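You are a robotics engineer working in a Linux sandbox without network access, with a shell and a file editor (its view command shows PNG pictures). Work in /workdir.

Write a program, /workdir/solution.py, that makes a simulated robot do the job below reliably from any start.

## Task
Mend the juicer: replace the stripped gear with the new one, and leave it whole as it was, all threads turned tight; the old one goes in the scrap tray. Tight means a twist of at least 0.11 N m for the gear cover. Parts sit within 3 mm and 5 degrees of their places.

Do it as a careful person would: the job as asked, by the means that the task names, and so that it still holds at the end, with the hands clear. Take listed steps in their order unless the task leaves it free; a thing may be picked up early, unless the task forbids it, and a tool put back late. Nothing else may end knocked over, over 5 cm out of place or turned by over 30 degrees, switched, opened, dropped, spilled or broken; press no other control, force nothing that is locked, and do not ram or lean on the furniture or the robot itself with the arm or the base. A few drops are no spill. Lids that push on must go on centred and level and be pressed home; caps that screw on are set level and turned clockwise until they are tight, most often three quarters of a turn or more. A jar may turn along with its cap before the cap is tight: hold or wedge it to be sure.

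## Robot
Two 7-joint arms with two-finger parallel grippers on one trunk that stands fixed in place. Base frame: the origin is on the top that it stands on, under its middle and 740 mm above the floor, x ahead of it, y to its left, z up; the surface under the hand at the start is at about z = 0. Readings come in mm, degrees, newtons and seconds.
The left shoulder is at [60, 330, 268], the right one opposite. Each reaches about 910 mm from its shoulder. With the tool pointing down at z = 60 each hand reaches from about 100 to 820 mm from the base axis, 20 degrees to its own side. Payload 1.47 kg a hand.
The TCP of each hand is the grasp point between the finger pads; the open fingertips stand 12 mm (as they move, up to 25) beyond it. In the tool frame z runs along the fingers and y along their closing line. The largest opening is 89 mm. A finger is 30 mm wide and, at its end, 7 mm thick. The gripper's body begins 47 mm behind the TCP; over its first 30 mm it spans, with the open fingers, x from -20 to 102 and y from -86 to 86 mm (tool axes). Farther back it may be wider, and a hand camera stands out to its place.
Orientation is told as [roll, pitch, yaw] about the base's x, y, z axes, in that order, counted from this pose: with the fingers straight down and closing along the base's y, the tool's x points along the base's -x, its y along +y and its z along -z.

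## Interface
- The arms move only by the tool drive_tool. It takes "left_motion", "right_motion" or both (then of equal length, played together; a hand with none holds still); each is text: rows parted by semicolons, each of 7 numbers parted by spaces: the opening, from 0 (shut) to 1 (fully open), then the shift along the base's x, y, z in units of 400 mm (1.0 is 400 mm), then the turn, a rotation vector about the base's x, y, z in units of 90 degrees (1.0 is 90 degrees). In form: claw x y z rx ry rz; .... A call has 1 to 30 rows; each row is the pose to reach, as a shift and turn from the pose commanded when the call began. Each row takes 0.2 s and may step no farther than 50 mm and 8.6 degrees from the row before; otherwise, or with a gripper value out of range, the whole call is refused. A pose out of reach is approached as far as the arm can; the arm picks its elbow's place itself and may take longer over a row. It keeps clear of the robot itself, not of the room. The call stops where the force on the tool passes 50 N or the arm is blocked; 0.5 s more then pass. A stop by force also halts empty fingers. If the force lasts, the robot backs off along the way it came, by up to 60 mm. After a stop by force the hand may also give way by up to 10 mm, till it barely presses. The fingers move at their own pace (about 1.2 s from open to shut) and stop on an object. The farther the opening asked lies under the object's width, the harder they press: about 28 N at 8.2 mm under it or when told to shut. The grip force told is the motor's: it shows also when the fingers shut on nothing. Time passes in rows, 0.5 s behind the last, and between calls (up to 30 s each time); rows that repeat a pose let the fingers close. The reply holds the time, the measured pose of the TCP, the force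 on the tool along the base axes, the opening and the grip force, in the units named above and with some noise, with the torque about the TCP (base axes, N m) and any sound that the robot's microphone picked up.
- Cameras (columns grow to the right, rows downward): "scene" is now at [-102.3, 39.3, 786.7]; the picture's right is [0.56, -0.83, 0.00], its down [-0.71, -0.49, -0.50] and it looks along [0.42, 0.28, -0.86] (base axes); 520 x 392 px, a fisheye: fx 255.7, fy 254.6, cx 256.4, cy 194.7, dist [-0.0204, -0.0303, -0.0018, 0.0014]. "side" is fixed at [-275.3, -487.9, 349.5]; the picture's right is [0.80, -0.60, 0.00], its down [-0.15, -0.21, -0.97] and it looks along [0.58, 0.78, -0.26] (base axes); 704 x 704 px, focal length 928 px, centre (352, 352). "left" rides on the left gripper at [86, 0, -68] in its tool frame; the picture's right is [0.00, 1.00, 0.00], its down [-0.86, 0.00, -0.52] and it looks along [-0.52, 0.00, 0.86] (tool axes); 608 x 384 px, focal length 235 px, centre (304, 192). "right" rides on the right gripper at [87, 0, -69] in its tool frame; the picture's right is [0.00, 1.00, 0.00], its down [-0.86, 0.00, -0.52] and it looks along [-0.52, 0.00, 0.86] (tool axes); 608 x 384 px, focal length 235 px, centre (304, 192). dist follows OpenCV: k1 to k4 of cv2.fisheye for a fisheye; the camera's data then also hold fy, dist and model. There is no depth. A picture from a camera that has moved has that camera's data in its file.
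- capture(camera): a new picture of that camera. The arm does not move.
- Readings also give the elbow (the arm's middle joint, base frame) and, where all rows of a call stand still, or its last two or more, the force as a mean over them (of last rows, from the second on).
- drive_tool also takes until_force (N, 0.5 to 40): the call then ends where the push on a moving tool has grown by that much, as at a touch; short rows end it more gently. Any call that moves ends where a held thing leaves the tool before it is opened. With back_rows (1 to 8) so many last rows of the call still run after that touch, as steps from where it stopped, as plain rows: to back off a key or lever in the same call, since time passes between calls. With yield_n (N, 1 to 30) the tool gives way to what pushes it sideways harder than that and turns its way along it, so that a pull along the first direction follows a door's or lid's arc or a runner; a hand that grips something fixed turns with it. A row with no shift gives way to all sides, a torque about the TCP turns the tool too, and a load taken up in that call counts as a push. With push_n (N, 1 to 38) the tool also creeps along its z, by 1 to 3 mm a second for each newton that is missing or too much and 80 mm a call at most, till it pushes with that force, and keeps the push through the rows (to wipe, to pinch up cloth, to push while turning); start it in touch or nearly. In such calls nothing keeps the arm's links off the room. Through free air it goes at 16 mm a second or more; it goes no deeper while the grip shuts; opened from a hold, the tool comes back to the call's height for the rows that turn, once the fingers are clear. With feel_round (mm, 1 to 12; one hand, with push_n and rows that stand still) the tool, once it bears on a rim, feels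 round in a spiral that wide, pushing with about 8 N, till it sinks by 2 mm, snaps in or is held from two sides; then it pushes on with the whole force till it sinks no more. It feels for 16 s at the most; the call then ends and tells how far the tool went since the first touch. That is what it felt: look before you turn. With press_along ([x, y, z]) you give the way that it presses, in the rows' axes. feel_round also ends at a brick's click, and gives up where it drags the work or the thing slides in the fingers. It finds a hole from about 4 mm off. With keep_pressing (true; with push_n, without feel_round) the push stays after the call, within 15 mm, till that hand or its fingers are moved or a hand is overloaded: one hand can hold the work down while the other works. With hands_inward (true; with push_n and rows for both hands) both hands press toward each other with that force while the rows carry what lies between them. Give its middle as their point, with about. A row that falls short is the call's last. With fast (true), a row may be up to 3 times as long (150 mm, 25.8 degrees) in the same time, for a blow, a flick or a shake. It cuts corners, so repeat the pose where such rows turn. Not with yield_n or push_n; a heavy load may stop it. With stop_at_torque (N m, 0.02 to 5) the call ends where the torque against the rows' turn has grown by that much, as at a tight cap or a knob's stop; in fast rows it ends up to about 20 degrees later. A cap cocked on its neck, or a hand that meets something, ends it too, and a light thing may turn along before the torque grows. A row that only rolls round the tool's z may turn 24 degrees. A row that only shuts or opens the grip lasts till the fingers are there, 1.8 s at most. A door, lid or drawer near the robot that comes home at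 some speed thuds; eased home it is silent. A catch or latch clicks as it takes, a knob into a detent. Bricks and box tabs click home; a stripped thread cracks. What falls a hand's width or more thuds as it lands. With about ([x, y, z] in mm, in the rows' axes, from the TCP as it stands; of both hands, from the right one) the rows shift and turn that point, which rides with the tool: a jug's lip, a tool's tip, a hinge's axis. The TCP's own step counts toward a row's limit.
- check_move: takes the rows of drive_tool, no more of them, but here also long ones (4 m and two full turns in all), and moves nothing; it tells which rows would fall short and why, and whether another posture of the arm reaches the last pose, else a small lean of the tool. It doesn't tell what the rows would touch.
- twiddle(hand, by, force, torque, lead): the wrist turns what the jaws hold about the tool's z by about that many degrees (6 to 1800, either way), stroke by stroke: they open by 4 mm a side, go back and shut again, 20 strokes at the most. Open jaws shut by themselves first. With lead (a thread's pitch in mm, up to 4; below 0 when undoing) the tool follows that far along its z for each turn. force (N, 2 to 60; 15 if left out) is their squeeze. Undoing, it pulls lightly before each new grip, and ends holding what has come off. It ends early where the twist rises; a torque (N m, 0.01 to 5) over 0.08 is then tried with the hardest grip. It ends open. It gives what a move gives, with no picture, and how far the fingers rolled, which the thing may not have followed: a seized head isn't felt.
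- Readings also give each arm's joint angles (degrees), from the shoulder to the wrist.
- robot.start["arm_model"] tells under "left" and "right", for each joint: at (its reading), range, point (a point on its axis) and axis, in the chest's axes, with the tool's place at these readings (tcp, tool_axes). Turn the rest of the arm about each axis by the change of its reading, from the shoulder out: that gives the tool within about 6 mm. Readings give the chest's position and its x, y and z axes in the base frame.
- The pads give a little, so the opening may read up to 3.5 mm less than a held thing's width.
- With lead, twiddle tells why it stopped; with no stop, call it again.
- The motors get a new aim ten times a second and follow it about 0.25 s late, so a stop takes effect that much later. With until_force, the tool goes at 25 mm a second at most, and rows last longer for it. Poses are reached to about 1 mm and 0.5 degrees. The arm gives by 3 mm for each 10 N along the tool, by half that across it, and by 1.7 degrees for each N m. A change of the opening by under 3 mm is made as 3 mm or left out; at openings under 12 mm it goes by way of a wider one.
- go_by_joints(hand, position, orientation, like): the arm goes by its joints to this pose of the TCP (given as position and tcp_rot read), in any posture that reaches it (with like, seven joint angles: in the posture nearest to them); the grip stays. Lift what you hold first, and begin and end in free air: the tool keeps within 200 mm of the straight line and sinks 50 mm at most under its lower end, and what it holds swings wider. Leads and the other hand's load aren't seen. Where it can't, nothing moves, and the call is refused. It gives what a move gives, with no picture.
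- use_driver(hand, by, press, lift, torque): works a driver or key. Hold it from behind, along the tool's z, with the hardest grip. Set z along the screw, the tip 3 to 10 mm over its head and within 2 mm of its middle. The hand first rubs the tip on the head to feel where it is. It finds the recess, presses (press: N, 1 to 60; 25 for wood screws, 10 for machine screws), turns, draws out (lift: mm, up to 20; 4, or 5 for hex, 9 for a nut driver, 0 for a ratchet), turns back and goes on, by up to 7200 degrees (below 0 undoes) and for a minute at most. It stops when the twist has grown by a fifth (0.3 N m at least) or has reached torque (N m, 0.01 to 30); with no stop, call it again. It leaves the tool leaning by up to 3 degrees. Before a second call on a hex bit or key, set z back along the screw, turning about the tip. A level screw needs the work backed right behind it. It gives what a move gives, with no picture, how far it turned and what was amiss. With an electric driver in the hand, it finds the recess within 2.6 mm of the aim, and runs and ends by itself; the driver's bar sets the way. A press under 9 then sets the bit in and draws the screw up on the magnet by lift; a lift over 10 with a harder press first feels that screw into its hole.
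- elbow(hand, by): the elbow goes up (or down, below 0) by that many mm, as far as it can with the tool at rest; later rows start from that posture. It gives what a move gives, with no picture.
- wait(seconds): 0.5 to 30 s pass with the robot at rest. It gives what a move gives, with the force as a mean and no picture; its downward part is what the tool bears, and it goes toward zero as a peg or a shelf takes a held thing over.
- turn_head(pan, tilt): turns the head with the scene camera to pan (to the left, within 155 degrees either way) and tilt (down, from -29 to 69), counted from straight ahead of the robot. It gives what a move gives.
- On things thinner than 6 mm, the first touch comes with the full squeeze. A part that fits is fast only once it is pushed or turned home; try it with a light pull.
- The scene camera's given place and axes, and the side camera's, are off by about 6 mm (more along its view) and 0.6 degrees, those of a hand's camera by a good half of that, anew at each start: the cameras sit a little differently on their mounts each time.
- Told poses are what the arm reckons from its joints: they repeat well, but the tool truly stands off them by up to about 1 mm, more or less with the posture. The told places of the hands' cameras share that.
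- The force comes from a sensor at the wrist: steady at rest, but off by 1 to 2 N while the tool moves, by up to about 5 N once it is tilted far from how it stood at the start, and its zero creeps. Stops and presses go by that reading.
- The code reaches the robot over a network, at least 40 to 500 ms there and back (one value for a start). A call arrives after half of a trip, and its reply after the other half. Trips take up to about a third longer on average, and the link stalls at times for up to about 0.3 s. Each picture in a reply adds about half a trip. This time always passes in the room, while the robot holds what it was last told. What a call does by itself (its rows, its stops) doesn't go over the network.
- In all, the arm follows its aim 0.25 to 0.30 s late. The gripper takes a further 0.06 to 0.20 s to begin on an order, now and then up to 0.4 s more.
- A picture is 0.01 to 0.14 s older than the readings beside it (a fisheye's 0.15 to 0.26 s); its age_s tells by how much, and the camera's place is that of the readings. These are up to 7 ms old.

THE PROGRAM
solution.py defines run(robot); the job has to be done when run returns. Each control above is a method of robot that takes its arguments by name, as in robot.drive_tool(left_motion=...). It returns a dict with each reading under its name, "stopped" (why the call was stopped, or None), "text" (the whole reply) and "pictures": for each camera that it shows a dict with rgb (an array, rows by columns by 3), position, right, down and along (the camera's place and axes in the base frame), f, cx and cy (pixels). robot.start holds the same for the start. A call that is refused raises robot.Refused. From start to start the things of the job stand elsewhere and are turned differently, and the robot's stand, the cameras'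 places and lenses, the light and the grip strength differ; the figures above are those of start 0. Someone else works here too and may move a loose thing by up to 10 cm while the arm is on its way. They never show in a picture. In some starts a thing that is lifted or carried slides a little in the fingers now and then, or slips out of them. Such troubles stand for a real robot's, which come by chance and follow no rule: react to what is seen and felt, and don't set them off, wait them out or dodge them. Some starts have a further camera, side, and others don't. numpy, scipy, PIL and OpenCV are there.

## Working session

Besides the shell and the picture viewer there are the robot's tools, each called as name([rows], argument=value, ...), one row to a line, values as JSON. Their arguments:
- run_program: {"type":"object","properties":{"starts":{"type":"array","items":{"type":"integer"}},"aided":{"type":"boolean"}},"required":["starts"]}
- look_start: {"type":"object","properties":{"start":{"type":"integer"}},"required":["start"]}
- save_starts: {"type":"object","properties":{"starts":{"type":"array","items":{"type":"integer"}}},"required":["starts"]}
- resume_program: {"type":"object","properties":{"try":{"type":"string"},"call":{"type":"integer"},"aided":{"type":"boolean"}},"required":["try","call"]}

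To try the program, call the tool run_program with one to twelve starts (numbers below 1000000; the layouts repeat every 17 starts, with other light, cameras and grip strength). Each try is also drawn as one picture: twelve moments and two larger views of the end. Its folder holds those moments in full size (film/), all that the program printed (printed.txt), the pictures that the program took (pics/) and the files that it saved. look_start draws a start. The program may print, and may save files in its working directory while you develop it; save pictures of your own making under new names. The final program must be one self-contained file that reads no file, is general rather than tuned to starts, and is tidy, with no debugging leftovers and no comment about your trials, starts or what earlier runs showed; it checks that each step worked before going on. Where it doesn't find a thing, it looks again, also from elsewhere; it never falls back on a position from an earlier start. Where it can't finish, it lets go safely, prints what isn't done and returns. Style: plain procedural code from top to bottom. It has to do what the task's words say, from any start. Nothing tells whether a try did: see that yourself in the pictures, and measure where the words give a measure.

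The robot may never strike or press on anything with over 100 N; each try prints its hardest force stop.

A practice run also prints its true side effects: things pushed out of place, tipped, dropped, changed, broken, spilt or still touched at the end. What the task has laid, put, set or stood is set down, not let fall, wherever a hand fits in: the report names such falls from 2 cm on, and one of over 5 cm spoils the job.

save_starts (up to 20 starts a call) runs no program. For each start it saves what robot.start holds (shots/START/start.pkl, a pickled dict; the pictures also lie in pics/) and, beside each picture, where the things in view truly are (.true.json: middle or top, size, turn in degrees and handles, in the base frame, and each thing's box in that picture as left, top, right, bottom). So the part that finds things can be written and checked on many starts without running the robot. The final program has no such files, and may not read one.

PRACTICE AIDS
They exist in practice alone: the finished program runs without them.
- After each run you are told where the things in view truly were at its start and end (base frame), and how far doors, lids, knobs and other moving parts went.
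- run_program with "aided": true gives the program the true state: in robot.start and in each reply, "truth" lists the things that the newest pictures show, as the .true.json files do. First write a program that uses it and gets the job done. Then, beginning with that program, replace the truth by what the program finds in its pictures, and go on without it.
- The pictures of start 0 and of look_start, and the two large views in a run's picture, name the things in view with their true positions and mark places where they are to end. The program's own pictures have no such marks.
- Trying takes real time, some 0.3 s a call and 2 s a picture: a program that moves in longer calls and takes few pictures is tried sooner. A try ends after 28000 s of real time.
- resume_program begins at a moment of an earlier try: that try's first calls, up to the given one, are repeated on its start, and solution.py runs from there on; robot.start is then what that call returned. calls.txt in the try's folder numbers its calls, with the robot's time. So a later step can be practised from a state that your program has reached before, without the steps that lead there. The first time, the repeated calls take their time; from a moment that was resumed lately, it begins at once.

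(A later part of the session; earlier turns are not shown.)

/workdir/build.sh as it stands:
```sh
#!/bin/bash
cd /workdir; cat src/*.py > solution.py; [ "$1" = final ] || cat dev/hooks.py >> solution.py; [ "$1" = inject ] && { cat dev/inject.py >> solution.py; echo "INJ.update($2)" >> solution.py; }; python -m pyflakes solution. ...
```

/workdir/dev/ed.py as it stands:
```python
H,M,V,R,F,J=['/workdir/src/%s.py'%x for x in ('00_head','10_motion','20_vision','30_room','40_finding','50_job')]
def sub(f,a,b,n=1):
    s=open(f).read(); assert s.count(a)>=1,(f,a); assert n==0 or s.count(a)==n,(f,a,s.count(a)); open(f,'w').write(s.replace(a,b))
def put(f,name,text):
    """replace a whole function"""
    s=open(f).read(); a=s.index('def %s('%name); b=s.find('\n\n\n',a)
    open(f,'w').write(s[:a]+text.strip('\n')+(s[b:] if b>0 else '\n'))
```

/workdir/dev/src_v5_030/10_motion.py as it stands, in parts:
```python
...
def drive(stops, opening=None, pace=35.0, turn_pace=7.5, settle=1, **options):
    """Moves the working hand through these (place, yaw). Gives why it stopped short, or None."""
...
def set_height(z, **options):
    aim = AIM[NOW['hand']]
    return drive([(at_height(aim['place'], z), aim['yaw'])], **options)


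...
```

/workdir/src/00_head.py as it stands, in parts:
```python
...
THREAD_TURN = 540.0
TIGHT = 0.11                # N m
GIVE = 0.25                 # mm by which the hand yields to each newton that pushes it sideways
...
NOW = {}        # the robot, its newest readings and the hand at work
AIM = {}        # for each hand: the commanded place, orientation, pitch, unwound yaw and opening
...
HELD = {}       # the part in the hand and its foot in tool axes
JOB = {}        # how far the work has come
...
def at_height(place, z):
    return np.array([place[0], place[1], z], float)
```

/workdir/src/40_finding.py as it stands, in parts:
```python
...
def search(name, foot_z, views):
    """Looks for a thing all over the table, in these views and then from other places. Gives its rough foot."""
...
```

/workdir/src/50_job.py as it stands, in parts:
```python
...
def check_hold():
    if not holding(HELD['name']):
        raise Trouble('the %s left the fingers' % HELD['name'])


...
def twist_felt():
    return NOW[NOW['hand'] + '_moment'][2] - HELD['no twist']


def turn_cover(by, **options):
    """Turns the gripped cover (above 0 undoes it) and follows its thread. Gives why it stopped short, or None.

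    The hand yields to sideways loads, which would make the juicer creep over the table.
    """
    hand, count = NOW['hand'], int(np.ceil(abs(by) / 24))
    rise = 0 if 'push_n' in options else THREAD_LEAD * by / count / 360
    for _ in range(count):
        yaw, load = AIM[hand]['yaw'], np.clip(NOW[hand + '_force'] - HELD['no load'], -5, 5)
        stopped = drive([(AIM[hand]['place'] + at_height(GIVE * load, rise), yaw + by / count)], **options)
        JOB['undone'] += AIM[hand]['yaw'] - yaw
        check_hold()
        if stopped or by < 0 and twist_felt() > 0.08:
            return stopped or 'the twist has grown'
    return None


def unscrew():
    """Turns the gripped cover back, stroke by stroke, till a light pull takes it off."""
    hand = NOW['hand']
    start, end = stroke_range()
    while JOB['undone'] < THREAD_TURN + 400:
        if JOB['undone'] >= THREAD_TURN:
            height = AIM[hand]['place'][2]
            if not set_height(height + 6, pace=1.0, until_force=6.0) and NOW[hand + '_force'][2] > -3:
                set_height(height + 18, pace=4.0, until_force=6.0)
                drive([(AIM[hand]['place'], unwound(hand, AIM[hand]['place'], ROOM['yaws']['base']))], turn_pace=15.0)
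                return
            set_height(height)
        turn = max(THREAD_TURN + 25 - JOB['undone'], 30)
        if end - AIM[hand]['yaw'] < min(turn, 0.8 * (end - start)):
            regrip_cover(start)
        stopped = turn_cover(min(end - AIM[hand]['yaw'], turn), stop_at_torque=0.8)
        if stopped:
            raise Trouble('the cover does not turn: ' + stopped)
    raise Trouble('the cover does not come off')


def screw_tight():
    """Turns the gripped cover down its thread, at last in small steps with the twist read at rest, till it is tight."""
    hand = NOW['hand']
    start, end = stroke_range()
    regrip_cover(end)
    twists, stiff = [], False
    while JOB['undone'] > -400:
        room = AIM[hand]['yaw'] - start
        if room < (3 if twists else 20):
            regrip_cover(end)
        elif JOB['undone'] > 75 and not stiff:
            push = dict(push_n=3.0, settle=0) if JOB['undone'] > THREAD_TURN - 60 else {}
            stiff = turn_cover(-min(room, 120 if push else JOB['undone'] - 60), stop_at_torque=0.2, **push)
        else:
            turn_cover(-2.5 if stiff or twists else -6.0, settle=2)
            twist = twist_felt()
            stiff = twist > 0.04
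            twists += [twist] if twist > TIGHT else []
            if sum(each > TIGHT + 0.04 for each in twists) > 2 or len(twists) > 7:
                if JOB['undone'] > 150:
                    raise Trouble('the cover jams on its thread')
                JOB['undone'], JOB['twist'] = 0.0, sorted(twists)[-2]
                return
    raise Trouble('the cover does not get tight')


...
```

View /workdir/pics/a.png

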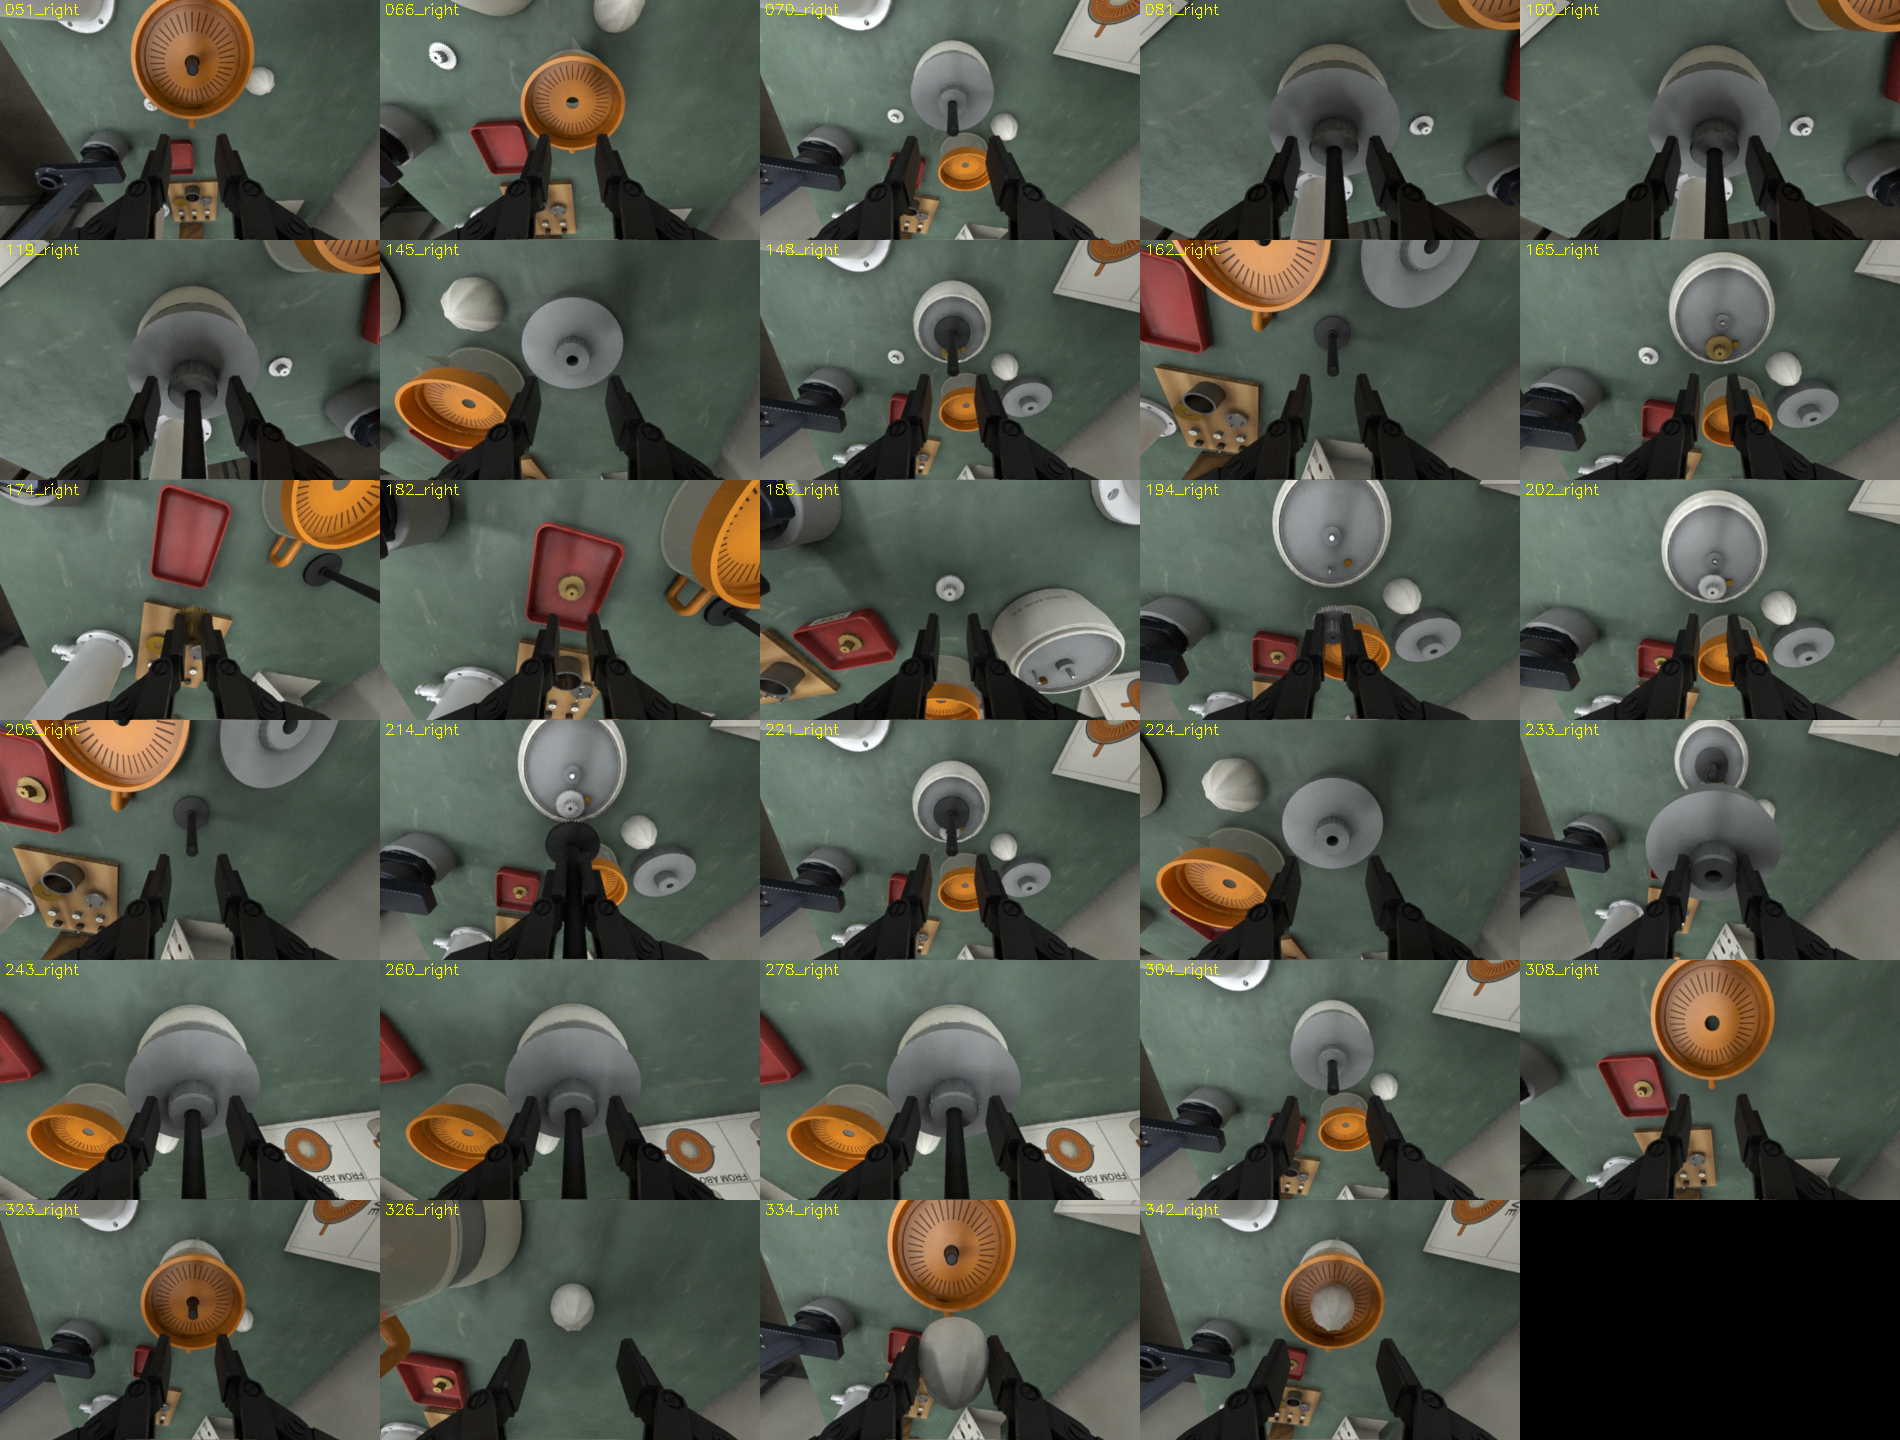

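```bash
cd /workdir && for r in 033_start207 033_start209 031_start93; do echo == $r; sed -n '/> move cover table/,/> lift/p' runs/$r/log.txt | grep -E "^ *#[0-9]+ t|regrip" | sed -E 's/^ +//; s/drive \(.*\)\) \[/[/' | cut -c1-170 | sed -n 4,30p; done
```

```text
== 033_start207
#60 t96.3 [241.1, 227.8, 128.2] [-0.3, -0.1, -74.9] F [0.2, -0.2, -0.1] M [0.03, 0.03, 0.0] w 38.0 J7 -32.0 
> regrip_cover -204.39
#63 t97.5 [241.1, 227.8, 128.1] [-0.3, -0.1, -74.9] F [0.2, -0.2, -0.4] M [0.03, 0.05, 0.0] w 54.4 J7 -32.0 
#64 t98.3 [241.0, 227.8, 129.3] [0.2, -0.2, -74.9] F [-0.2, 0.0, -0.5] M [0.0, -0.01, 0.0] w 54.4 J7 -31.6 
#65 t100.3 [240.8, 227.9, 128.6] [0.0, -0.2, 155.4] F [0.0, -0.3, -0.5] M [0.04, 0.01, 0.0] w 54.4 J7 89.9 
#67 t101.4 [240.9, 228.0, 128.7] [0.0, -0.2, 155.6] F [0.0, -0.2, -0.4] M [0.03, 0.01, 0.0] w 54.4 J7 89.8 
#68 t103.4 [241.3, 227.7, 129.3] [0.1, 0.3, 155.6] F [0.3, -0.5, -0.2] M [0.03, 0.06, 0.01] w 38.4 J7 90.2 
#69 t104.8 [241.3, 227.8, 129.4] [0.1, 0.4, 177.0] F [-0.1, 0.2, -0.2] M [0.03, 0.04, -0.03] w 38.4 J7 70.4 
#70 t106.2 [241.4, 227.9, 129.6] [0.1, 0.1, -161.0] F [0.2, -0.1, -0.4] M [0.03, 0.01, 0.03] w 38.4 J7 49.7 
#71 t107.6 [241.3, 227.9, 129.8] [0.1, 0.1, -139.5] F [-0.1, 0.0, -0.2] M [0.03, 0.01, 0.03] w 38.4 J7 28.9 
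#72 t109.0 [241.3, 228.0, 130.0] [0.1, 0.1, -117.4] F [-0.3, -0.1, -0.3] M [0.03, 0.0, 0.02] w 38.4 J7 8.3 
#73 t110.3 [241.2, 227.9, 130.2] [0.2, 0.1, -95.9] F [-0.2, 0.0, -0.1] M [0.02, 0.01, 0.02] w 38.4 J7 -11.7 
#74 t111.8 [241.1, 227.9, 130.4] [0.2, 0.1, -74.3] F [0.3, -0.5, 0.0] M [0.05, 0.06, 0.03] w 38.4 J7 -31.9 
#75 t113.1 [241.0, 227.7, 130.7] [0.1, -0.1, -52.7] F [-0.1, -0.7, -0.3] M [0.08, -0.02, 0.01] w 38.4 J7 -52.0 
#76 t114.5 [241.0, 227.7, 130.8] [0.0, -0.1, -31.0] F [-2.4, -0.8, -0.3] M [0.0, 0.0, -0.03] w 38.4 J7 -73.1 
#77 t115.9 [240.9, 227.5, 131.0] [0.1, -0.1, -9.4] F [-0.8, -0.1, -0.3] M [0.0, 0.0, -0.03] w 38.4 J7 -93.3 
> regrip_cover -204.39
#78 t117.3 [241.0, 227.5, 131.0] [0.1, -0.1, -9.4] F [-0.1, 0.0, -0.5] M [0.0, 0.0, -0.01] w 53.5 J7 -93.3 
#79 t118.1 [240.8, 227.8, 129.7] [0.0, -0.1, -9.4] F [-0.1, -0.2, -0.4] M [0.03, -0.01, 0.0] w 53.5 J7 -93.3 
#80 t120.3 [240.7, 227.8, 129.7] [-0.3, 0.0, 176.9] F [0.1, -0.3, -0.6] M [0.03, 0.03, 0.0] w 53.5 J7 70.4 
#81 t121.3 [240.5, 228.2, 129.7] [-0.2, -0.1, 155.9] F [-0.2, 0.1, -0.3] M [-0.01, -0.01, -0.01] w 53.5 J7 89.5 
#83 t122.5 [241.9, 228.2, 129.6] [-0.2, -0.1, 155.9] F [-0.1, -0.2, -0.4] M [0.02, -0.01, -0.01] w 53.5 J7 89.3 
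#84 t124.1 [241.6, 227.7, 129.6] [-0.1, -0.1, 155.9] F [-1.2, -3.6, 0.9] M [0.05, -0.06, 0.01] w 38.9 J7 89.3 
#85 t125.5 [241.7, 227.8, 129.8] [-0.1, -0.1, 177.3] F [-0.3, -0.4, -0.4] M [0.05, -0.02, 0.02] w 38.9 J7 69.4 
#86 t126.9 [241.6, 227.9, 129.9] [-0.1, 0.0, -161.2] F [-0.2, -0.1, -0.2] M [0.03, 0.02, 0.03] w 38.9 J7 49.4 
#87 t128.3 [241.5, 228.0, 130.1] [-0.1, 0.1, -139.2] F [0.5, 2.8, -0.4] M [-0.01, -0.03, -0.01] w 38.9 J7 29.1 
#88 t129.7 [241.4, 228.3, 130.1] [-0.1, 0.2, -117.7] F [-0.2, -0.3, -0.4] M [0.02, -0.03, 0.02] w 38.9 J7 8.1 
== 033_start209
#59 t96.7 [335.8, -194.6, 128.7] [0.2, 0.0, 0.2] F [0.1, 2.5, 0.0] M [0.0, 0.03, -0.03] w 38.0 J7 -111.6 
#62 t98.5 [335.9, -194.2, 128.9] [0.2, -0.1, 21.6] F [0.5, -0.1, -0.1] M [0.22, 0.05, -0.05] w 37.6 J7 -91.4 
#63 t100.0 [335.7, -194.1, 128.9] [0.1, -0.3, 43.4] F [1.0, 2.1, 0.2] M [0.16, 0.14, -0.01] w 37.6 J7 -70.8 
#64 t101.4 [335.6, -193.8, 129.1] [0.2, -0.1, 65.1] F [-1.4, 2.5, 1.4] M [0.03, 0.01, -0.03] w 37.6 J7 -51.1 
#65 t102.9 [335.2, -193.7, 129.3] [0.1, 0.0, 86.5] F [1.1, -0.4, -0.1] M [0.06, 0.32, 0.01] w 37.6 J7 -30.9 
#66 t104.4 [334.8, -193.5, 129.4] [0.1, 0.2, 108.2] F [-2.2, -0.5, 0.2] M [0.06, 0.24, -0.02] w 37.6 J7 -10.4 
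#67 t105.8 [334.5, -193.8, 129.5] [0.0, -0.2, 130.1] F [-2.6, 1.9, 0.3] M [0.05, 0.02, -0.03] w 37.6 J7 10.4 
#68 t107.3 [334.3, -194.0, 129.7] [0.1, 0.1, 151.8] F [-1.3, -2.9, -1.0] M [0.06, 0.04, -0.03] w 37.6 J7 31.0 
#69 t108.8 [334.2, -194.4, 130.0] [0.1, 0.1, 173.3] F [-1.1, -1.0, -0.2] M [0.03, 0.0, 0.01] w 37.6 J7 50.6 
#70 t110.2 [334.1, -194.7, 130.1] [0.1, 0.1, -165.0] F [1.6, -3.0, -1.0] M [0.09, 0.12, -0.03] w 37.6 J7 71.1 
> regrip_cover 0.09
#71 t111.7 [333.4, -194.2, 130.4] [-0.3, -0.2, -165.0] F [0.1, 0.2, -0.4] M [-0.01, 0.02, 0.0] w 54.0 J7 71.0 
#72 t112.6 [333.4, -194.2, 130.3] [-0.3, -0.2, -165.0] F [0.2, 0.3, -0.5] M [-0.04, 0.04, -0.01] w 54.0 J7 71.0 
#73 t115.1 [333.2, -193.9, 130.1] [-0.2, 0.0, 21.6] F [0.0, -0.1, -1.4] M [0.05, 0.01, -0.01] w 54.0 J7 -91.1 
#74 t116.1 [333.8, -193.9, 130.1] [-0.2, 0.0, 0.1] F [0.2, 0.0, -0.6] M [0.0, 0.04, -0.01] w 54.0 J7 -112.0 
#76 t117.5 [335.7, -194.9, 130.0] [-0.2, 0.0, 0.2] F [0.4, 0.4, -0.3] M [-0.06, 0.06, 0.0] w 54.0 J7 -112.0 
#77 t119.2 [336.3, -194.5, 129.9] [-0.1, 0.0, 0.3] F [0.3, 2.5, 0.2] M [0.0, 0.06, -0.02] w 38.8 J7 -112.0 
#78 t120.7 [336.2, -194.0, 130.1] [-0.1, 0.0, 21.8] F [0.2, 3.3, 0.5] M [-0.05, 0.02, -0.04] w 38.8 J7 -91.7 
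#79 t122.1 [336.1, -193.5, 130.3] [-0.1, -0.1, 43.1] F [0.4, 3.1, 0.9] M [-0.02, 0.01, -0.02] w 38.8 J7 -71.4 
#80 t123.6 [335.6, -193.1, 130.4] [-0.1, 0.0, 65.2] F [0.4, 0.5, 0.0] M [0.01, 0.08, 0.01] w 38.8 J7 -50.6 
#81 t125.0 [335.0, -193.1, 130.7] [-0.1, 0.0, 86.6] F [-1.8, 2.1, 0.6] M [0.04, 0.03, -0.02] w 38.8 J7 -31.0 
#82 t126.5 [334.5, -193.1, 130.9] [0.0, 0.2, 108.3] F [-0.7, 0.2, -0.3] M [-0.02, 0.0, 0.01] w 38.8 J7 -10.5 
#83 t128.0 [334.1, -193.5, 131.1] [0.0, 0.0, 130.0] F [-2.6, 1.9, 1.1] M [0.01, 0.04, -0.02] w 38.8 J7 10.1 
#84 t129.6 [333.7, -193.8, 131.2] [0.0, 0.0, 151.8] F [-0.9, -2.5, -0.5] M [0.07, 0.03, -0.02] w 38.8 J7 30.8 
#85 t131.0 [333.7, -194.3, 131.4] [0.0, 0.0, 173.4] F [-0.8, -2.8, -0.2] M [0.1, 0.06, -0.03] w 38.8 J7 51.3 
#86 t132.5 [333.6, -194.8, 131.3] [0.0, -0.1, -164.8] F [-0.4, -1.3, -0.8] M [0.08, 0.04, 0.02] w 38.8 J7 71.0 
> regrip_cover 0.09
== 031_start93
#60 t121.2 [243.9, 286.8, 128.5] [0.0, -0.1, -165.1] F [0.1, -0.5, 0.3] M [0.05, 0.02, 0.0] w 38.4 J7 58.8 
#63 t123.6 [244.0, 286.9, 128.8] [0.0, -0.1, -142.8] F [-0.1, -0.1, 0.7] M [0.0, 0.0, -0.02] w 38.4 J7 38.2 
#64 t125.2 [244.1, 286.9, 129.0] [0.0, -0.1, -120.4] F [0.2, -0.3, 0.3] M [0.03, 0.01, 0.02] w 38.4 J7 17.5 
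#65 t127.0 [244.2, 286.9, 129.1] [0.0, -0.2, -98.2] F [0.3, -3.4, 1.1] M [0.02, 0.0, -0.02] w 38.4 J7 -3.1 
#66 t128.7 [244.3, 286.7, 129.3] [-0.1, 0.2, -75.5] F [0.3, -0.3, 0.3] M [-0.02, -0.02, 0.02] w 38.4 J7 -24.2 
#67 t130.4 [244.4, 286.9, 129.5] [0.0, -0.2, -53.4] F [0.1, 0.3, 0.8] M [-0.05, 0.0, 0.02] w 38.4 J7 -44.5 
#68 t132.1 [244.5, 287.0, 129.7] [0.0, -0.2, -31.1] F [-0.1, 0.1, 0.2] M [0.0, -0.04, 0.03] w 38.4 J7 -65.1 
#69 t133.7 [244.6, 287.1, 129.9] [0.0, 0.0, -8.9] F [0.0, -0.4, 0.2] M [0.01, -0.05, 0.03] w 38.4 J7 -86.0 
> regrip_cover -203.77
#70 t135.4 [244.6, 287.1, 129.8] [0.0, 0.0, -8.9] F [0.1, -0.2, 0.0] M [0.04, 0.01, 0.01] w 53.5 J7 -85.9 
#71 t136.5 [244.6, 287.1, 129.8] [0.0, 0.0, -8.9] F [-0.1, -0.5, 0.0] M [0.08, -0.01, 0.0] w 53.5 J7 -85.9 
#72 t139.0 [245.0, 286.6, 129.8] [-0.2, -0.2, 177.8] F [0.0, 0.1, 0.0] M [0.0, 0.0, 0.0] w 53.5 J7 74.7 
#73 t140.3 [244.7, 286.6, 129.5] [0.1, -0.1, 156.4] F [0.1, 0.1, 0.1] M [0.0, 0.02, 0.0] w 53.5 J7 94.8 
#75 t142.4 [243.3, 287.0, 129.6] [0.1, -0.1, 156.5] F [0.0, -0.1, 0.3] M [0.02, -0.01, 0.0] w 53.5 J7 94.8 
#76 t144.3 [243.4, 287.1, 129.6] [-0.2, 0.2, 156.5] F [0.2, -0.2, 0.2] M [0.04, 0.01, 0.0] w 38.9 J7 95.0 
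#77 t145.9 [243.3, 286.8, 129.7] [-0.2, 0.2, 178.1] F [0.1, -0.8, 0.1] M [0.01, 0.03, 0.03] w 38.9 J7 75.0 
#78 t147.6 [243.4, 286.5, 129.9] [-0.2, 0.2, -160.3] F [-0.1, -0.6, 0.1] M [0.01, -0.01, 0.02] w 38.9 J7 54.9 
#79 t149.3 [243.4, 286.6, 130.2] [-0.1, 0.2, -138.9] F [0.5, -2.1, 0.4] M [0.24, 0.16, 0.02] w 38.9 J7 35.0 
#80 t151.0 [243.7, 286.4, 130.4] [0.0, 0.1, -117.1] F [0.7, -0.2, 0.2] M [0.0, 0.05, 0.01] w 38.9 J7 14.8 
#81 t152.7 [244.1, 286.3, 130.3] [0.0, 0.0, -95.4] F [0.6, -0.2, 0.4] M [0.02, 0.05, 0.03] w 38.4 J7 -5.4 
#82 t154.4 [244.4, 286.4, 130.5] [0.0, 0.0, -73.8] F [0.7, 0.0, -0.1] M [0.0, 0.03, 0.02] w 38.4 J7 -26.2 
#83 t156.1 [244.6, 286.5, 130.7] [0.0, 0.0, -52.3] F [0.4, 0.3, 0.3] M [0.0, 0.0, 0.01] w 38.4 J7 -46.2 
#84 t157.8 [244.8, 286.6, 131.0] [0.0, 0.0, -30.6] F [0.6, 0.4, 0.1] M [0.01, 0.0, 0.03] w 38.4 J7 -66.4 
#85 t159.6 [244.9, 286.9, 131.1] [0.0, -0.1, -8.9] F [0.0, 0.3, 0.6] M [0.02, -0.02, 0.02] w 38.4 J7 -86.4 
> regrip_cover -203.77
#86 t161.4 [244.9, 286.9, 131.1] [0.0, -0.1, -9.0] F [-0.1, -0.1, 0.0] M [0.02, -0.02, 0.0] w 53.5 J7 -86.4 
#87 t162.5 [244.8, 286.9, 131.1] [0.0, -0.1, -9.0] F [-0.1, -0.2, -0.1] M [0.03, -0.02, 0.0] w 53.5 J7 -86.4 
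```

```bash
cd /workdir && cat > solution.py <<'E'
def run(robot):
    s = robot.start
    print({k: s[k] for k in s if k.startswith('right_') and k[6:] in ('position', 'tcp_rot', 'force', 'moment', 'width')})
    r = robot.capture(camera='right')
    print([(t['name'], t['centre'], t['yaw'], t['tilt']) for t in r['truth'] if t['name'] in ('juicer base', 'gear cover')])
E
```

```text
(no output)
```

resume_program(try="032_start207", call=69, aided=true)

```text
start 207: the program ran to its end; ended at 108 s after 1 calls; force stops 0; side effects: press cover is still touched; picture: runs/034_start207/film.png
truly, at the start (base frame, mm): juicer base middle [241.0, 227.0, 40.0], turned -93.0 degrees; new gear middle [142.0, 119.0, 10.0], turned -168.0 degrees; juice jug middle [240.0, 216.0, 115.0], turned -93.0 degrees; strainer middle [241.0, 227.0, 147.0], turned -93.0 degrees; juicing cone middle [241.0, 227.0, 165.0], turned -93.0 degrees; gear cover middle [241.0, 227.0, 87.0], turned -93.0 degrees; press scrap top [185.0, -50.0, 4.0], turned -90.0 degrees; juicer leaflet middle [482.0, 534.0, 133.0], turned -87.0 degrees; scrap tray middle [185.0, -50.0, 13.0], turned -90.0 degrees
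truly, at the end (base frame, mm): juicer base middle [241.0, 227.0, 40.0], turned -93.0 degrees; new gear middle [142.0, 119.0, 10.0], turned -168.0 degrees; drive gear middle [241.0, 227.0, 122.0], turned -93.0 degrees; juice jug middle [320.0, 44.0, 26.0], turned -93.0 degrees; strainer middle [320.0, 55.0, 58.0], turned -93.0 degrees; juicing cone middle [380.0, 159.0, 26.0], turned -93.0 degrees; gear cover middle [241.0, 227.0, 87.0], turned -72.0 degrees; press scrap top [185.0, -50.0, 4.0], turned -90.0 degrees; scrap tray middle [185.0, -50.0, 13.0], turned -90.0 degrees; juicer leaflet middle [482.0, 534.0, 133.0], turned -87.0 degrees; ring gear middle [220.0, -200.0, 29.0], turned -90.0 degrees
{'right_position': [241.1, 227.6, 128.2], 'right_tcp_rot': [0.2, 0.0, 178.1], 'right_force': [0.6, 1.4, -3.5], 'right_moment': [0.07, -0.02, -0.03], 'right_width': 38.4}
[('juicer base', [241.0, 227.0, 40.0], -93.0, 0), ('gear cover', [241.0, 227.0, 87.0], -72.0, 0)]
```

resume_program(try="032_start207", call=110, aided=true)

```text
start 207: the program ran to its end; ended at 164 s after 1 calls; force stops 0; side effects: press cover is still touched; picture: runs/035_start207/film.png
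truly, at the start (base frame, mm): juicer base middle [241.0, 227.0, 40.0], turned -93.0 degrees; new gear middle [142.0, 119.0, 10.0], turned -168.0 degrees; juice jug middle [240.0, 216.0, 115.0], turned -93.0 degrees; strainer middle [241.0, 227.0, 147.0], turned -93.0 degrees; juicing cone middle [241.0, 227.0, 165.0], turned -93.0 degrees; gear cover middle [241.0, 227.0, 87.0], turned -93.0 degrees; press scrap top [185.0, -50.0, 4.0], turned -90.0 degrees; juicer leaflet middle [482.0, 534.0, 133.0], turned -87.0 degrees; scrap tray middle [185.0, -50.0, 13.0], turned -90.0 degrees
truly, at the end (base frame, mm): juicer base middle [241.0, 228.0, 40.0], turned -79.0 degrees; new gear middle [142.0, 119.0, 10.0], turned -168.0 degrees; drive gear middle [241.0, 227.0, 122.0], turned -79.0 degrees; juice jug middle [320.0, 44.0, 26.0], turned -93.0 degrees; strainer middle [320.0, 55.0, 58.0], turned -93.0 degrees; juicing cone middle [380.0, 159.0, 26.0], turned -93.0 degrees; gear cover middle [240.0, 227.0, 110.0], turned 110.0 degrees; press scrap top [185.0, -50.0, 4.0], turned -90.0 degrees; scrap tray middle [185.0, -50.0, 13.0], turned -90.0 degrees; juicer leaflet middle [482.0, 534.0, 133.0], turned -87.0 degrees; ring gear middle [220.0, -200.0, 29.0], turned -90.0 degrees
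{'right_position': [241.2, 226.9, 150.4], 'right_tcp_rot': [0.1, -0.1, -28.5], 'right_force': [-0.2, -0.4, -1.2], 'right_moment': [0.05, -0.02, -0.01], 'right_width': 38.0}
[('juicer base', [241.0, 228.0, 40.0], -79.0, 0), ('gear cover', [240.0, 227.0, 110.0], 110.0, 0)]
```

resume_program(try="032_start207", call=77, aided=true)

```text
start 207: the program ran to its end; ended at 119 s after 1 calls; force stops 0; side effects: press cover is still touched; picture: runs/036_start207/film.png
truly, at the start (base frame, mm): juicer base middle [241.0, 227.0, 40.0], turned -93.0 degrees; new gear middle [142.0, 119.0, 10.0], turned -168.0 degrees; juice jug middle [240.0, 216.0, 115.0], turned -93.0 degrees; strainer middle [241.0, 227.0, 147.0], turned -93.0 degrees; juicing cone middle [241.0, 227.0, 165.0], turned -93.0 degrees; gear cover middle [241.0, 227.0, 87.0], turned -93.0 degrees; press scrap top [185.0, -50.0, 4.0], turned -90.0 degrees; juicer leaflet middle [482.0, 534.0, 133.0], turned -87.0 degrees; scrap tray middle [185.0, -50.0, 13.0], turned -90.0 degrees
truly, at the end (base frame, mm): juicer base middle [241.0, 228.0, 40.0], turned -79.0 degrees; new gear middle [142.0, 119.0, 10.0], turned -168.0 degrees; drive gear middle [240.0, 228.0, 122.0], turned -79.0 degrees; juice jug middle [320.0, 44.0, 26.0], turned -93.0 degrees; strainer middle [320.0, 55.0, 58.0], turned -93.0 degrees; juicing cone middle [380.0, 159.0, 26.0], turned -93.0 degrees; gear cover middle [241.0, 228.0, 88.0], turned 101.0 degrees; press scrap top [185.0, -50.0, 4.0], turned -90.0 degrees; scrap tray middle [185.0, -50.0, 13.0], turned -90.0 degrees; juicer leaflet middle [482.0, 534.0, 133.0], turned -87.0 degrees; ring gear middle [220.0, -200.0, 29.0],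 turned -90.0 degrees
{'right_position': [240.8, 228.4, 129.9], 'right_tcp_rot': [-0.2, -0.1, -8.8], 'right_force': [-0.5, -2.3, -3.6], 'right_moment': [0.0, 0.02, -0.01], 'right_width': 38.4}
[('juicer base', [241.0, 228.0, 40.0], -79.0, 0), ('gear cover', [241.0, 228.0, 88.0], 101.0, 0)]
```

resume_program(try="032_start207", call=93, aided=true)

```text
start 207: the program ran to its end; ended at 141 s after 1 calls; force stops 0; side effects: press cover is still touched; picture: runs/037_start207/film.png
truly, at the start (base frame, mm): juicer base middle [241.0, 227.0, 40.0], turned -93.0 degrees; new gear middle [142.0, 119.0, 10.0], turned -168.0 degrees; juice jug middle [240.0, 216.0, 115.0], turned -93.0 degrees; strainer middle [241.0, 227.0, 147.0], turned -93.0 degrees; juicing cone middle [241.0, 227.0, 165.0], turned -93.0 degrees; gear cover middle [241.0, 227.0, 87.0], turned -93.0 degrees; press scrap top [185.0, -50.0, 4.0], turned -90.0 degrees; juicer leaflet middle [482.0, 534.0, 133.0], turned -87.0 degrees; scrap tray middle [185.0, -50.0, 13.0], turned -90.0 degrees
truly, at the end (base frame, mm): juicer base middle [241.0, 228.0, 40.0], turned -79.0 degrees; new gear middle [142.0, 119.0, 10.0], turned -168.0 degrees; drive gear middle [241.0, 228.0, 122.0], turned -79.0 degrees; juice jug middle [320.0, 44.0, 26.0], turned -93.0 degrees; strainer middle [320.0, 55.0, 58.0], turned -93.0 degrees; juicing cone middle [380.0, 159.0, 26.0], turned -93.0 degrees; gear cover middle [241.0, 228.0, 90.0], turned -65.0 degrees; press scrap top [185.0, -50.0, 4.0], turned -90.0 degrees; scrap tray middle [185.0, -50.0, 13.0], turned -90.0 degrees; juicer leaflet middle [482.0, 534.0, 133.0], turned -87.0 degrees; ring gear middle [220.0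, -200.0, 29.0], turned -90.0 degrees
{'right_position': [241.7, 227.7, 131.7], 'right_tcp_rot': [0.1, 0.1, -8.7], 'right_force': [0.4, -0.1, -0.2], 'right_moment': [0.02, 0.0, 0.01], 'right_width': 38.9}
[('juicer base', [241.0, 228.0, 40.0], -79.0, 0), ('gear cover', [241.0, 228.0, 90.0], -65.0, 0)]
```

```bash
cd /workdir && cat > dev/axial.py <<'E'
import sys,glob,re,numpy as np
U=[];S=[]
for d in sorted(sum([glob.glob('runs/%s'%a) for a in sys.argv[1:]],[])):
    try: L=open(d+'/log.txt').read().split('\n')
    except: continue
    mode=None;n=0;zs=[]
    for l in L:
        if '> unscrew' in l: mode='u';n=0
        elif '> screw_tight' in l: mode='s';n=0
        elif '> lift' in l or '< screw_tight' in l: mode=None
        m=re.search(r'F \[(.*?)\] M \[(.*?)\]',l)
        if mode and m and ('stop_at' in l or 'push_n' in l):
            F=eval(m.group(1));M=eval(m.group(2)); n+=1
            (U if mode=='u' else S).append((F[2],M[2],'push_n' in l,n,np.hypot(F[0],F[1])))
for nm,A in (('unscrew',U),('screw',S)):
    A=np.array(A,float); print(nm,len(A))
    for lo,hi in ((-20,-3),(-3,-1.5),(-1.5,-.5),(-.5,.5),(.5,1.5),(1.5,3),(3,20)):
        k=(A[:,0]>=lo)&(A[:,0]<hi)
        if k.any(): print('  Fz',lo,hi,k.sum(),'Mz %.3f sd %.3f'%(A[k,1].mean(),A[k,1].std()),'push share %.2f'%A[k,2].mean())
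E
python dev/axial.py '030_*' '031_*' '033_*'; for r in 033_start207; do sed -n '/> screw_tight/,/< screw_tight/p' runs/$r/log.txt | grep -E "^ *#[0-9]+ t|regrip" | sed -E 's/^ +//; s/drive \(.*\)\) \[/[/' | cut -c1-150 ; done
```

```text
unscrew 530
  Fz -20 -3 1 Mz -0.030 sd 0.000 push share 0.00
  Fz -3 -1.5 8 Mz 0.009 sd 0.017 push share 0.00
  Fz -1.5 -0.5 20 Mz -0.018 sd 0.011 push share 0.00
  Fz -0.5 0.5 361 Mz 0.010 sd 0.019 push share 0.00
  Fz 0.5 1.5 119 Mz 0.006 sd 0.023 push share 0.00
  Fz 1.5 3 12 Mz -0.015 sd 0.016 push share 0.00
  Fz 3 20 9 Mz -0.036 sd 0.021 push share 0.00
screw 442
  Fz -1.5 -0.5 9 Mz -0.013 sd 0.022 push share 0.00
  Fz -0.5 0.5 198 Mz -0.014 sd 0.022 push share 0.00
  Fz 0.5 1.5 49 Mz -0.001 sd 0.023 push share 0.08
  Fz 1.5 3 107 Mz 0.012 sd 0.019 push share 0.50
  Fz 3 20 79 Mz 0.016 sd 0.015 push share 0.57
> regrip_cover -8.57
#206 t300.4 [241.0, 227.8, 130.6] [0.0, 0.1, -74.8] F [-0.2, -0.3, 0.0] M [0.02, -0.01, -0.01] w 53.5 J7 -31.2 
#207 t301.2 [241.0, 227.8, 130.6] [0.0, 0.1, -74.8] F [-0.2, -0.1, 0.0] M [0.0, -0.01, -0.01] w 53.5 J7 -31.2 
#208 t302.8 [241.1, 227.7, 130.7] [0.2, -0.1, -8.5] F [0.0, -0.4, -0.1] M [0.04, 0.02, -0.02] w 53.5 J7 -92.8 
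#210 t304.1 [241.0, 227.7, 130.8] [0.2, -0.1, -8.6] F [0.0, -0.3, -0.1] M [0.03, 0.01, -0.02] w 53.5 J7 -92.7 
#211 t305.6 [241.0, 227.6, 131.0] [-0.1, -0.1, -8.6] F [0.2, -0.5, 0.1] M [0.03, 0.07, -0.05] w 37.6 J7 -92.6 
#212 t307.0 [241.0, 227.7, 130.8] [-0.1, -0.1, -32.6] F [-0.1, -1.2, 2.2] M [0.0, 0.02, -0.02] w 37.6 J7 -70.0 
#213 t308.4 [241.1, 227.7, 130.6] [-0.2, -0.1, -56.3] F [-0.2, -0.9, 2.5] M [0.02, 0.02, -0.01] w 37.6 J7 -47.7 
#214 t309.8 [241.2, 227.6, 130.4] [-0.2, 0.1, -80.7] F [-0.2, -0.7, 2.3] M [0.06, 0.01, 0.01] w 37.6 J7 -24.8 
#215 t311.2 [241.1, 227.6, 130.2] [-0.1, 0.1, -104.7] F [1.7, 0.0, 2.4] M [0.02, 0.03, 0.0] w 37.6 J7 -2.0 
#216 t312.6 [241.2, 227.8, 129.9] [-0.2, 0.1, -128.6] F [0.0, -0.4, 3.1] M [-0.01, -0.03, 0.01] w 37.6 J7 20.6 
#217 t314.0 [241.1, 227.8, 129.8] [-0.1, 0.1, -147.3] F [1.1, -1.2, 3.1] M [0.09, 0.17, 0.0] w 37.6 J7 38.4 
#218 t315.4 [241.2, 227.8, 129.6] [0.0, -0.1, -166.2] F [0.4, -0.4, 2.8] M [-0.03, -0.01, 0.01] w 37.6 J7 56.2 
#219 t316.8 [241.2, 227.8, 129.5] [0.0, -0.1, 175.4] F [0.3, -0.7, 3.0] M [0.02, -0.01, 0.0] w 37.6 J7 73.7 
#220 t318.2 [241.2, 227.6, 129.3] [0.0, -0.1, 156.3] F [0.4, -1.0, 3.2] M [0.03, -0.01, 0.01] w 37.6 J7 91.7 
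> regrip_cover -8.57
#221 t319.6 [241.4, 226.8, 128.0] [0.0, -0.1, 156.3] F [0.0, -0.5, -0.4] M [0.06, 0.02, -0.01] w 54.0 J7 91.7 
#222 t320.4 [241.3, 227.0, 129.3] [0.0, -0.1, 156.3] F [-0.2, -0.6, -0.2] M [0.07, 0.0, -0.01] w 54.0 J7 91.7 
#223 t322.6 [240.8, 227.4, 129.3] [0.4, 0.2, -29.9] F [-0.4, -0.2, 0.0] M [0.02, -0.03, -0.02] w 54.0 J7 -71.2 
#224 t323.6 [241.4, 227.4, 129.5] [0.1, 0.0, -8.4] F [-0.2, -0.4, -0.4] M [0.05, 0.0, -0.02] w 54.0 J7 -92.2 
#226 t324.8 [240.4, 228.4, 129.2] [0.0, 0.0, -8.5] F [-0.2, -0.3, 0.0] M [0.02, 0.0, -0.02] w 54.0 J7 -91.9 
#227 t326.4 [240.5, 227.4, 129.2] [-0.1, 0.1, -8.4] F [-2.2, -1.2, 0.1] M [0.02, 0.04, -0.03] w 38.9 J7 -92.0 
#228 t327.8 [240.6, 227.6, 129.0] [-0.1, 0.1, -30.1] F [-0.2, -0.1, -0.2] M [0.04, 0.02, -0.04] w 38.9 J7 -71.7 
#229 t329.2 [240.7, 227.8, 128.9] [-0.1, 0.1, -51.7] F [0.1, 0.1, -0.4] M [0.07, 0.03, -0.04] w 38.9 J7 -51.3 
#230 t330.6 [240.9, 228.2, 128.8] [-0.1, -0.1, -73.6] F [0.7, 0.0, -0.1] M [0.03, 0.27, -0.04] w 38.9 J7 -30.6 
#231 t332.0 [241.2, 228.2, 128.6] [-0.1, -0.1, -95.4] F [0.3, -0.1, -0.2] M [0.07, 0.25, -0.04] w 38.9 J7 -10.0 
#232 t333.4 [241.4, 228.0, 128.4] [-0.1, 0.0, -116.9] F [0.7, -0.9, 0.1] M [0.13, 0.25, -0.03] w 38.9 J7 10.2 
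#233 t334.8 [241.7, 227.9, 128.4] [-0.1, 0.2, -138.3] F [0.3, -1.5, 0.1] M [0.17, 0.11, -0.04] w 38.9 J7 29.7 
#234 t336.2 [241.9, 227.7, 128.2] [0.0, 0.0, -160.0] F [-0.2, -1.7, 0.1] M [0.26, 0.03, -0.03] w 38.9 J7 50.2 
#235 t337.6 [241.9, 227.5, 128.0] [0.0, 0.0, 178.1] F [1.9, -1.9, -0.1] M [0.33, -0.02, -0.01] w 38.9 J7 70.8 
#236 t339.0 [241.6, 227.4, 127.6] [0.0, 0.1, 156.5] F [-0.2, -2.5, -0.1] M [0.33, -0.11, -0.03] w 38.9 J7 91.4 
> regrip_cover -8.57
#237 t340.4 [241.6, 227.4, 127.6] [0.0, 0.2, 156.5] F [0.1, -0.4, -0.2] M [0.05, 0.04, -0.01] w 54.4 J7 91.4 
#238 t341.1 [241.4, 227.1, 130.2] [0.0, 0.1, 156.5] F [-0.4, -0.3, -0.2] M [0.03, -0.04, -0.02] w 54.4 J7 91.4 
#239 t343.4 [241.7, 226.8, 129.5] [0.3, 0.1, -30.3] F [-0.1, -0.3, 0.0] M [0.03, 0.01, -0.02] w 54.4 J7 -71.3 
#240 t344.4 [242.1, 226.8, 129.5] [0.3, 0.1, -8.5] F [-0.4, -0.5, -0.1] M [0.07, -0.04, -0.01] w 54.4 J7 -91.7 
#242 t345.5 [241.0, 228.0, 129.6] [0.3, 0.1, -8.6] F [-0.4, -0.8, -0.2] M [0.11, -0.04, -0.01] w 54.4 J7 -91.4 
#243 t346.5 [240.9, 227.7, 129.9] [-0.1, 0.1, -8.6] F [-0.7, -3.2, 0.6] M [0.07, 0.02, -0.01] w 37.6 J7 -91.3 
#244 t347.9 [240.8, 227.8, 129.7] [-0.1, -0.2, -31.2] F [-0.1, -0.4, -0.2] M [0.09, -0.01, -0.03] w 37.6 J7 -70.6 
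#245 t349.3 [241.0, 227.9, 129.5] [-0.1, -0.2, -53.8] F [-0.2, -0.1, 0.2] M [0.01, -0.02, -0.02] w 37.6 J7 -49.4 
#246 t350.7 [241.1, 228.0, 129.3] [-0.1, -0.2, -76.3] F [-0.3, 0.0, 0.0] M [0.03, -0.02, -0.04] w 37.6 J7 -28.2 
#247 t352.1 [241.3, 228.0, 129.2] [-0.1, -0.2, -98.5] F [0.5, -0.1, -0.1] M [0.05, 0.25, -0.04] w 37.6 J7 -7.2 
#248 t353.3 [241.3, 228.0, 129.1] [-0.1, -0.2, -104.8] F [0.5, -0.3, -0.1] M [0.08, 0.25, -0.02] w 37.6 J7 -1.3 
#249 t354.5 [241.3, 227.9, 129.1] [-0.1, -0.1, -110.6] F [0.6, -0.6, -0.1] M [0.11, 0.25, 0.01] w 37.6 J7 4.2 
#250 t355.7 [241.2, 228.0, 129.0] [-0.1, -0.1, -116.5] F [0.0, -3.2, 1.0] M [0.1, 0.27, 0.01] w 37.6 J7 9.8 
#251 t356.9 [241.2, 228.0, 129.0] [-0.1, 0.0, -122.7] F [-0.2, -1.7, 2.4] M [0.11, 0.18, -0.01] w 37.6 J7 15.7 
#252 t358.1 [241.1, 227.9, 128.9] [0.0, 0.2, -128.4] F [0.2, -1.8, 2.3] M [0.09, 0.18, 0.0] w 37.6 J7 21.2 
#253 t359.3 [241.2, 228.0, 128.9] [0.0, -0.1, -134.4] F [-0.9, -1.5, 2.9] M [-0.03, 0.07, 0.03] w 37.6 J7 26.8 
#254 t360.5 [241.2, 227.9, 128.8] [0.0, 0.2, -140.4] F [0.6, 1.8, 1.9] M [0.06, -0.05, 0.06] w 37.6 J7 31.8 
#255 t361.7 [241.2, 227.9, 128.8] [0.0, 0.2, -142.8] F [-1.2, -0.9, 3.2] M [0.04, -0.02, 0.1] w 37.6 J7 34.0 
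#256 t362.9 [241.2, 228.0, 128.8] [0.1, 0.0, -145.5] F [0.0, -1.2, 2.4] M [0.27, 0.1, 0.11] w 37.6 J7 36.6 
#257 t364.1 [241.3, 227.9, 128.7] [0.1, 0.0, -147.9] F [-1.5, -1.0, 3.3] M [0.06, -0.01, 0.13] w 37.6 J7 38.7 
#258 t365.3 [241.3, 227.9, 128.7] [0.1, 0.0, -150.4] F [0.0, -0.6, 3.0] M [0.08, 0.02, 0.16] w 37.6 J7 41.1 
#259 t366.5 [241.3, 227.9, 128.7] [0.1, 0.0, -152.9] F [0.2, -0.7, 2.8] M [0.06, 0.01, 0.18] w 37.6 J7 43.5 
#260 t367.7 [241.3, 227.9, 128.7] [0.1, 0.0, -155.4] F [0.2, -0.7, 2.7] M [0.05, 0.01, 0.18] w 37.6 J7 45.8 
```

```bash
cd /workdir && python - <<'E'
exec(open('dev/ed.py').read())
put(J,'turn_cover','''
def turn_cover(by, **options):
    """Turns the gripped cover; above 0 undoes it. Gives why it stopped short, or None.

    A light push follows the thread and keeps the juicer on its feet. The hand yields to sideways loads,
    which would make the juicer creep over the table.
    """
    hand, count = NOW['hand'], int(np.ceil(abs(by) / 24))
    for _ in range(count):
        yaw, load = AIM[hand]['yaw'], np.clip(NOW[hand + '_force'] - HELD['no load'], -5, 5)
        place = AIM[hand]['place'] + at_height(GIVE * load, 0)
        stopped = drive([(place, yaw + by / count)], push_n=THREAD_PUSH, **options)
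        JOB['undone'] += AIM[hand]['yaw'] - yaw
        check_hold()
        if stopped or by < 0 and twist_felt() > 0.08:
            return stopped or 'the twist has grown'
    return None
''')
sub(J,'''            push = dict(push_n=3.0, settle=0) if JOB['undone'] > THREAD_TURN - 60 else {}
            stiff = turn_cover(-min(room, 120 if push else JOB['undone'] - 60), stop_at_torque=0.2, **push)
''','''            stiff = turn_cover(-min(room, JOB['undone'] - 60), stop_at_torque=0.2)
''')
sub(J,"if not set_height(height + 6, pace=1.0, until_force=6.0) and NOW[hand + '_force'][2] > -3:","if not set_height(height + 7, pace=1.0, until_force=THREAD_PUSH + 6) and NOW[hand + '_force'][2] > -3:")
sub(H,"TIGHT = 0.11 ","THREAD_PUSH = 3.0           # N\nTIGHT = 0.11 ")
E
./build.sh
```

```text
1655 solution.py
```

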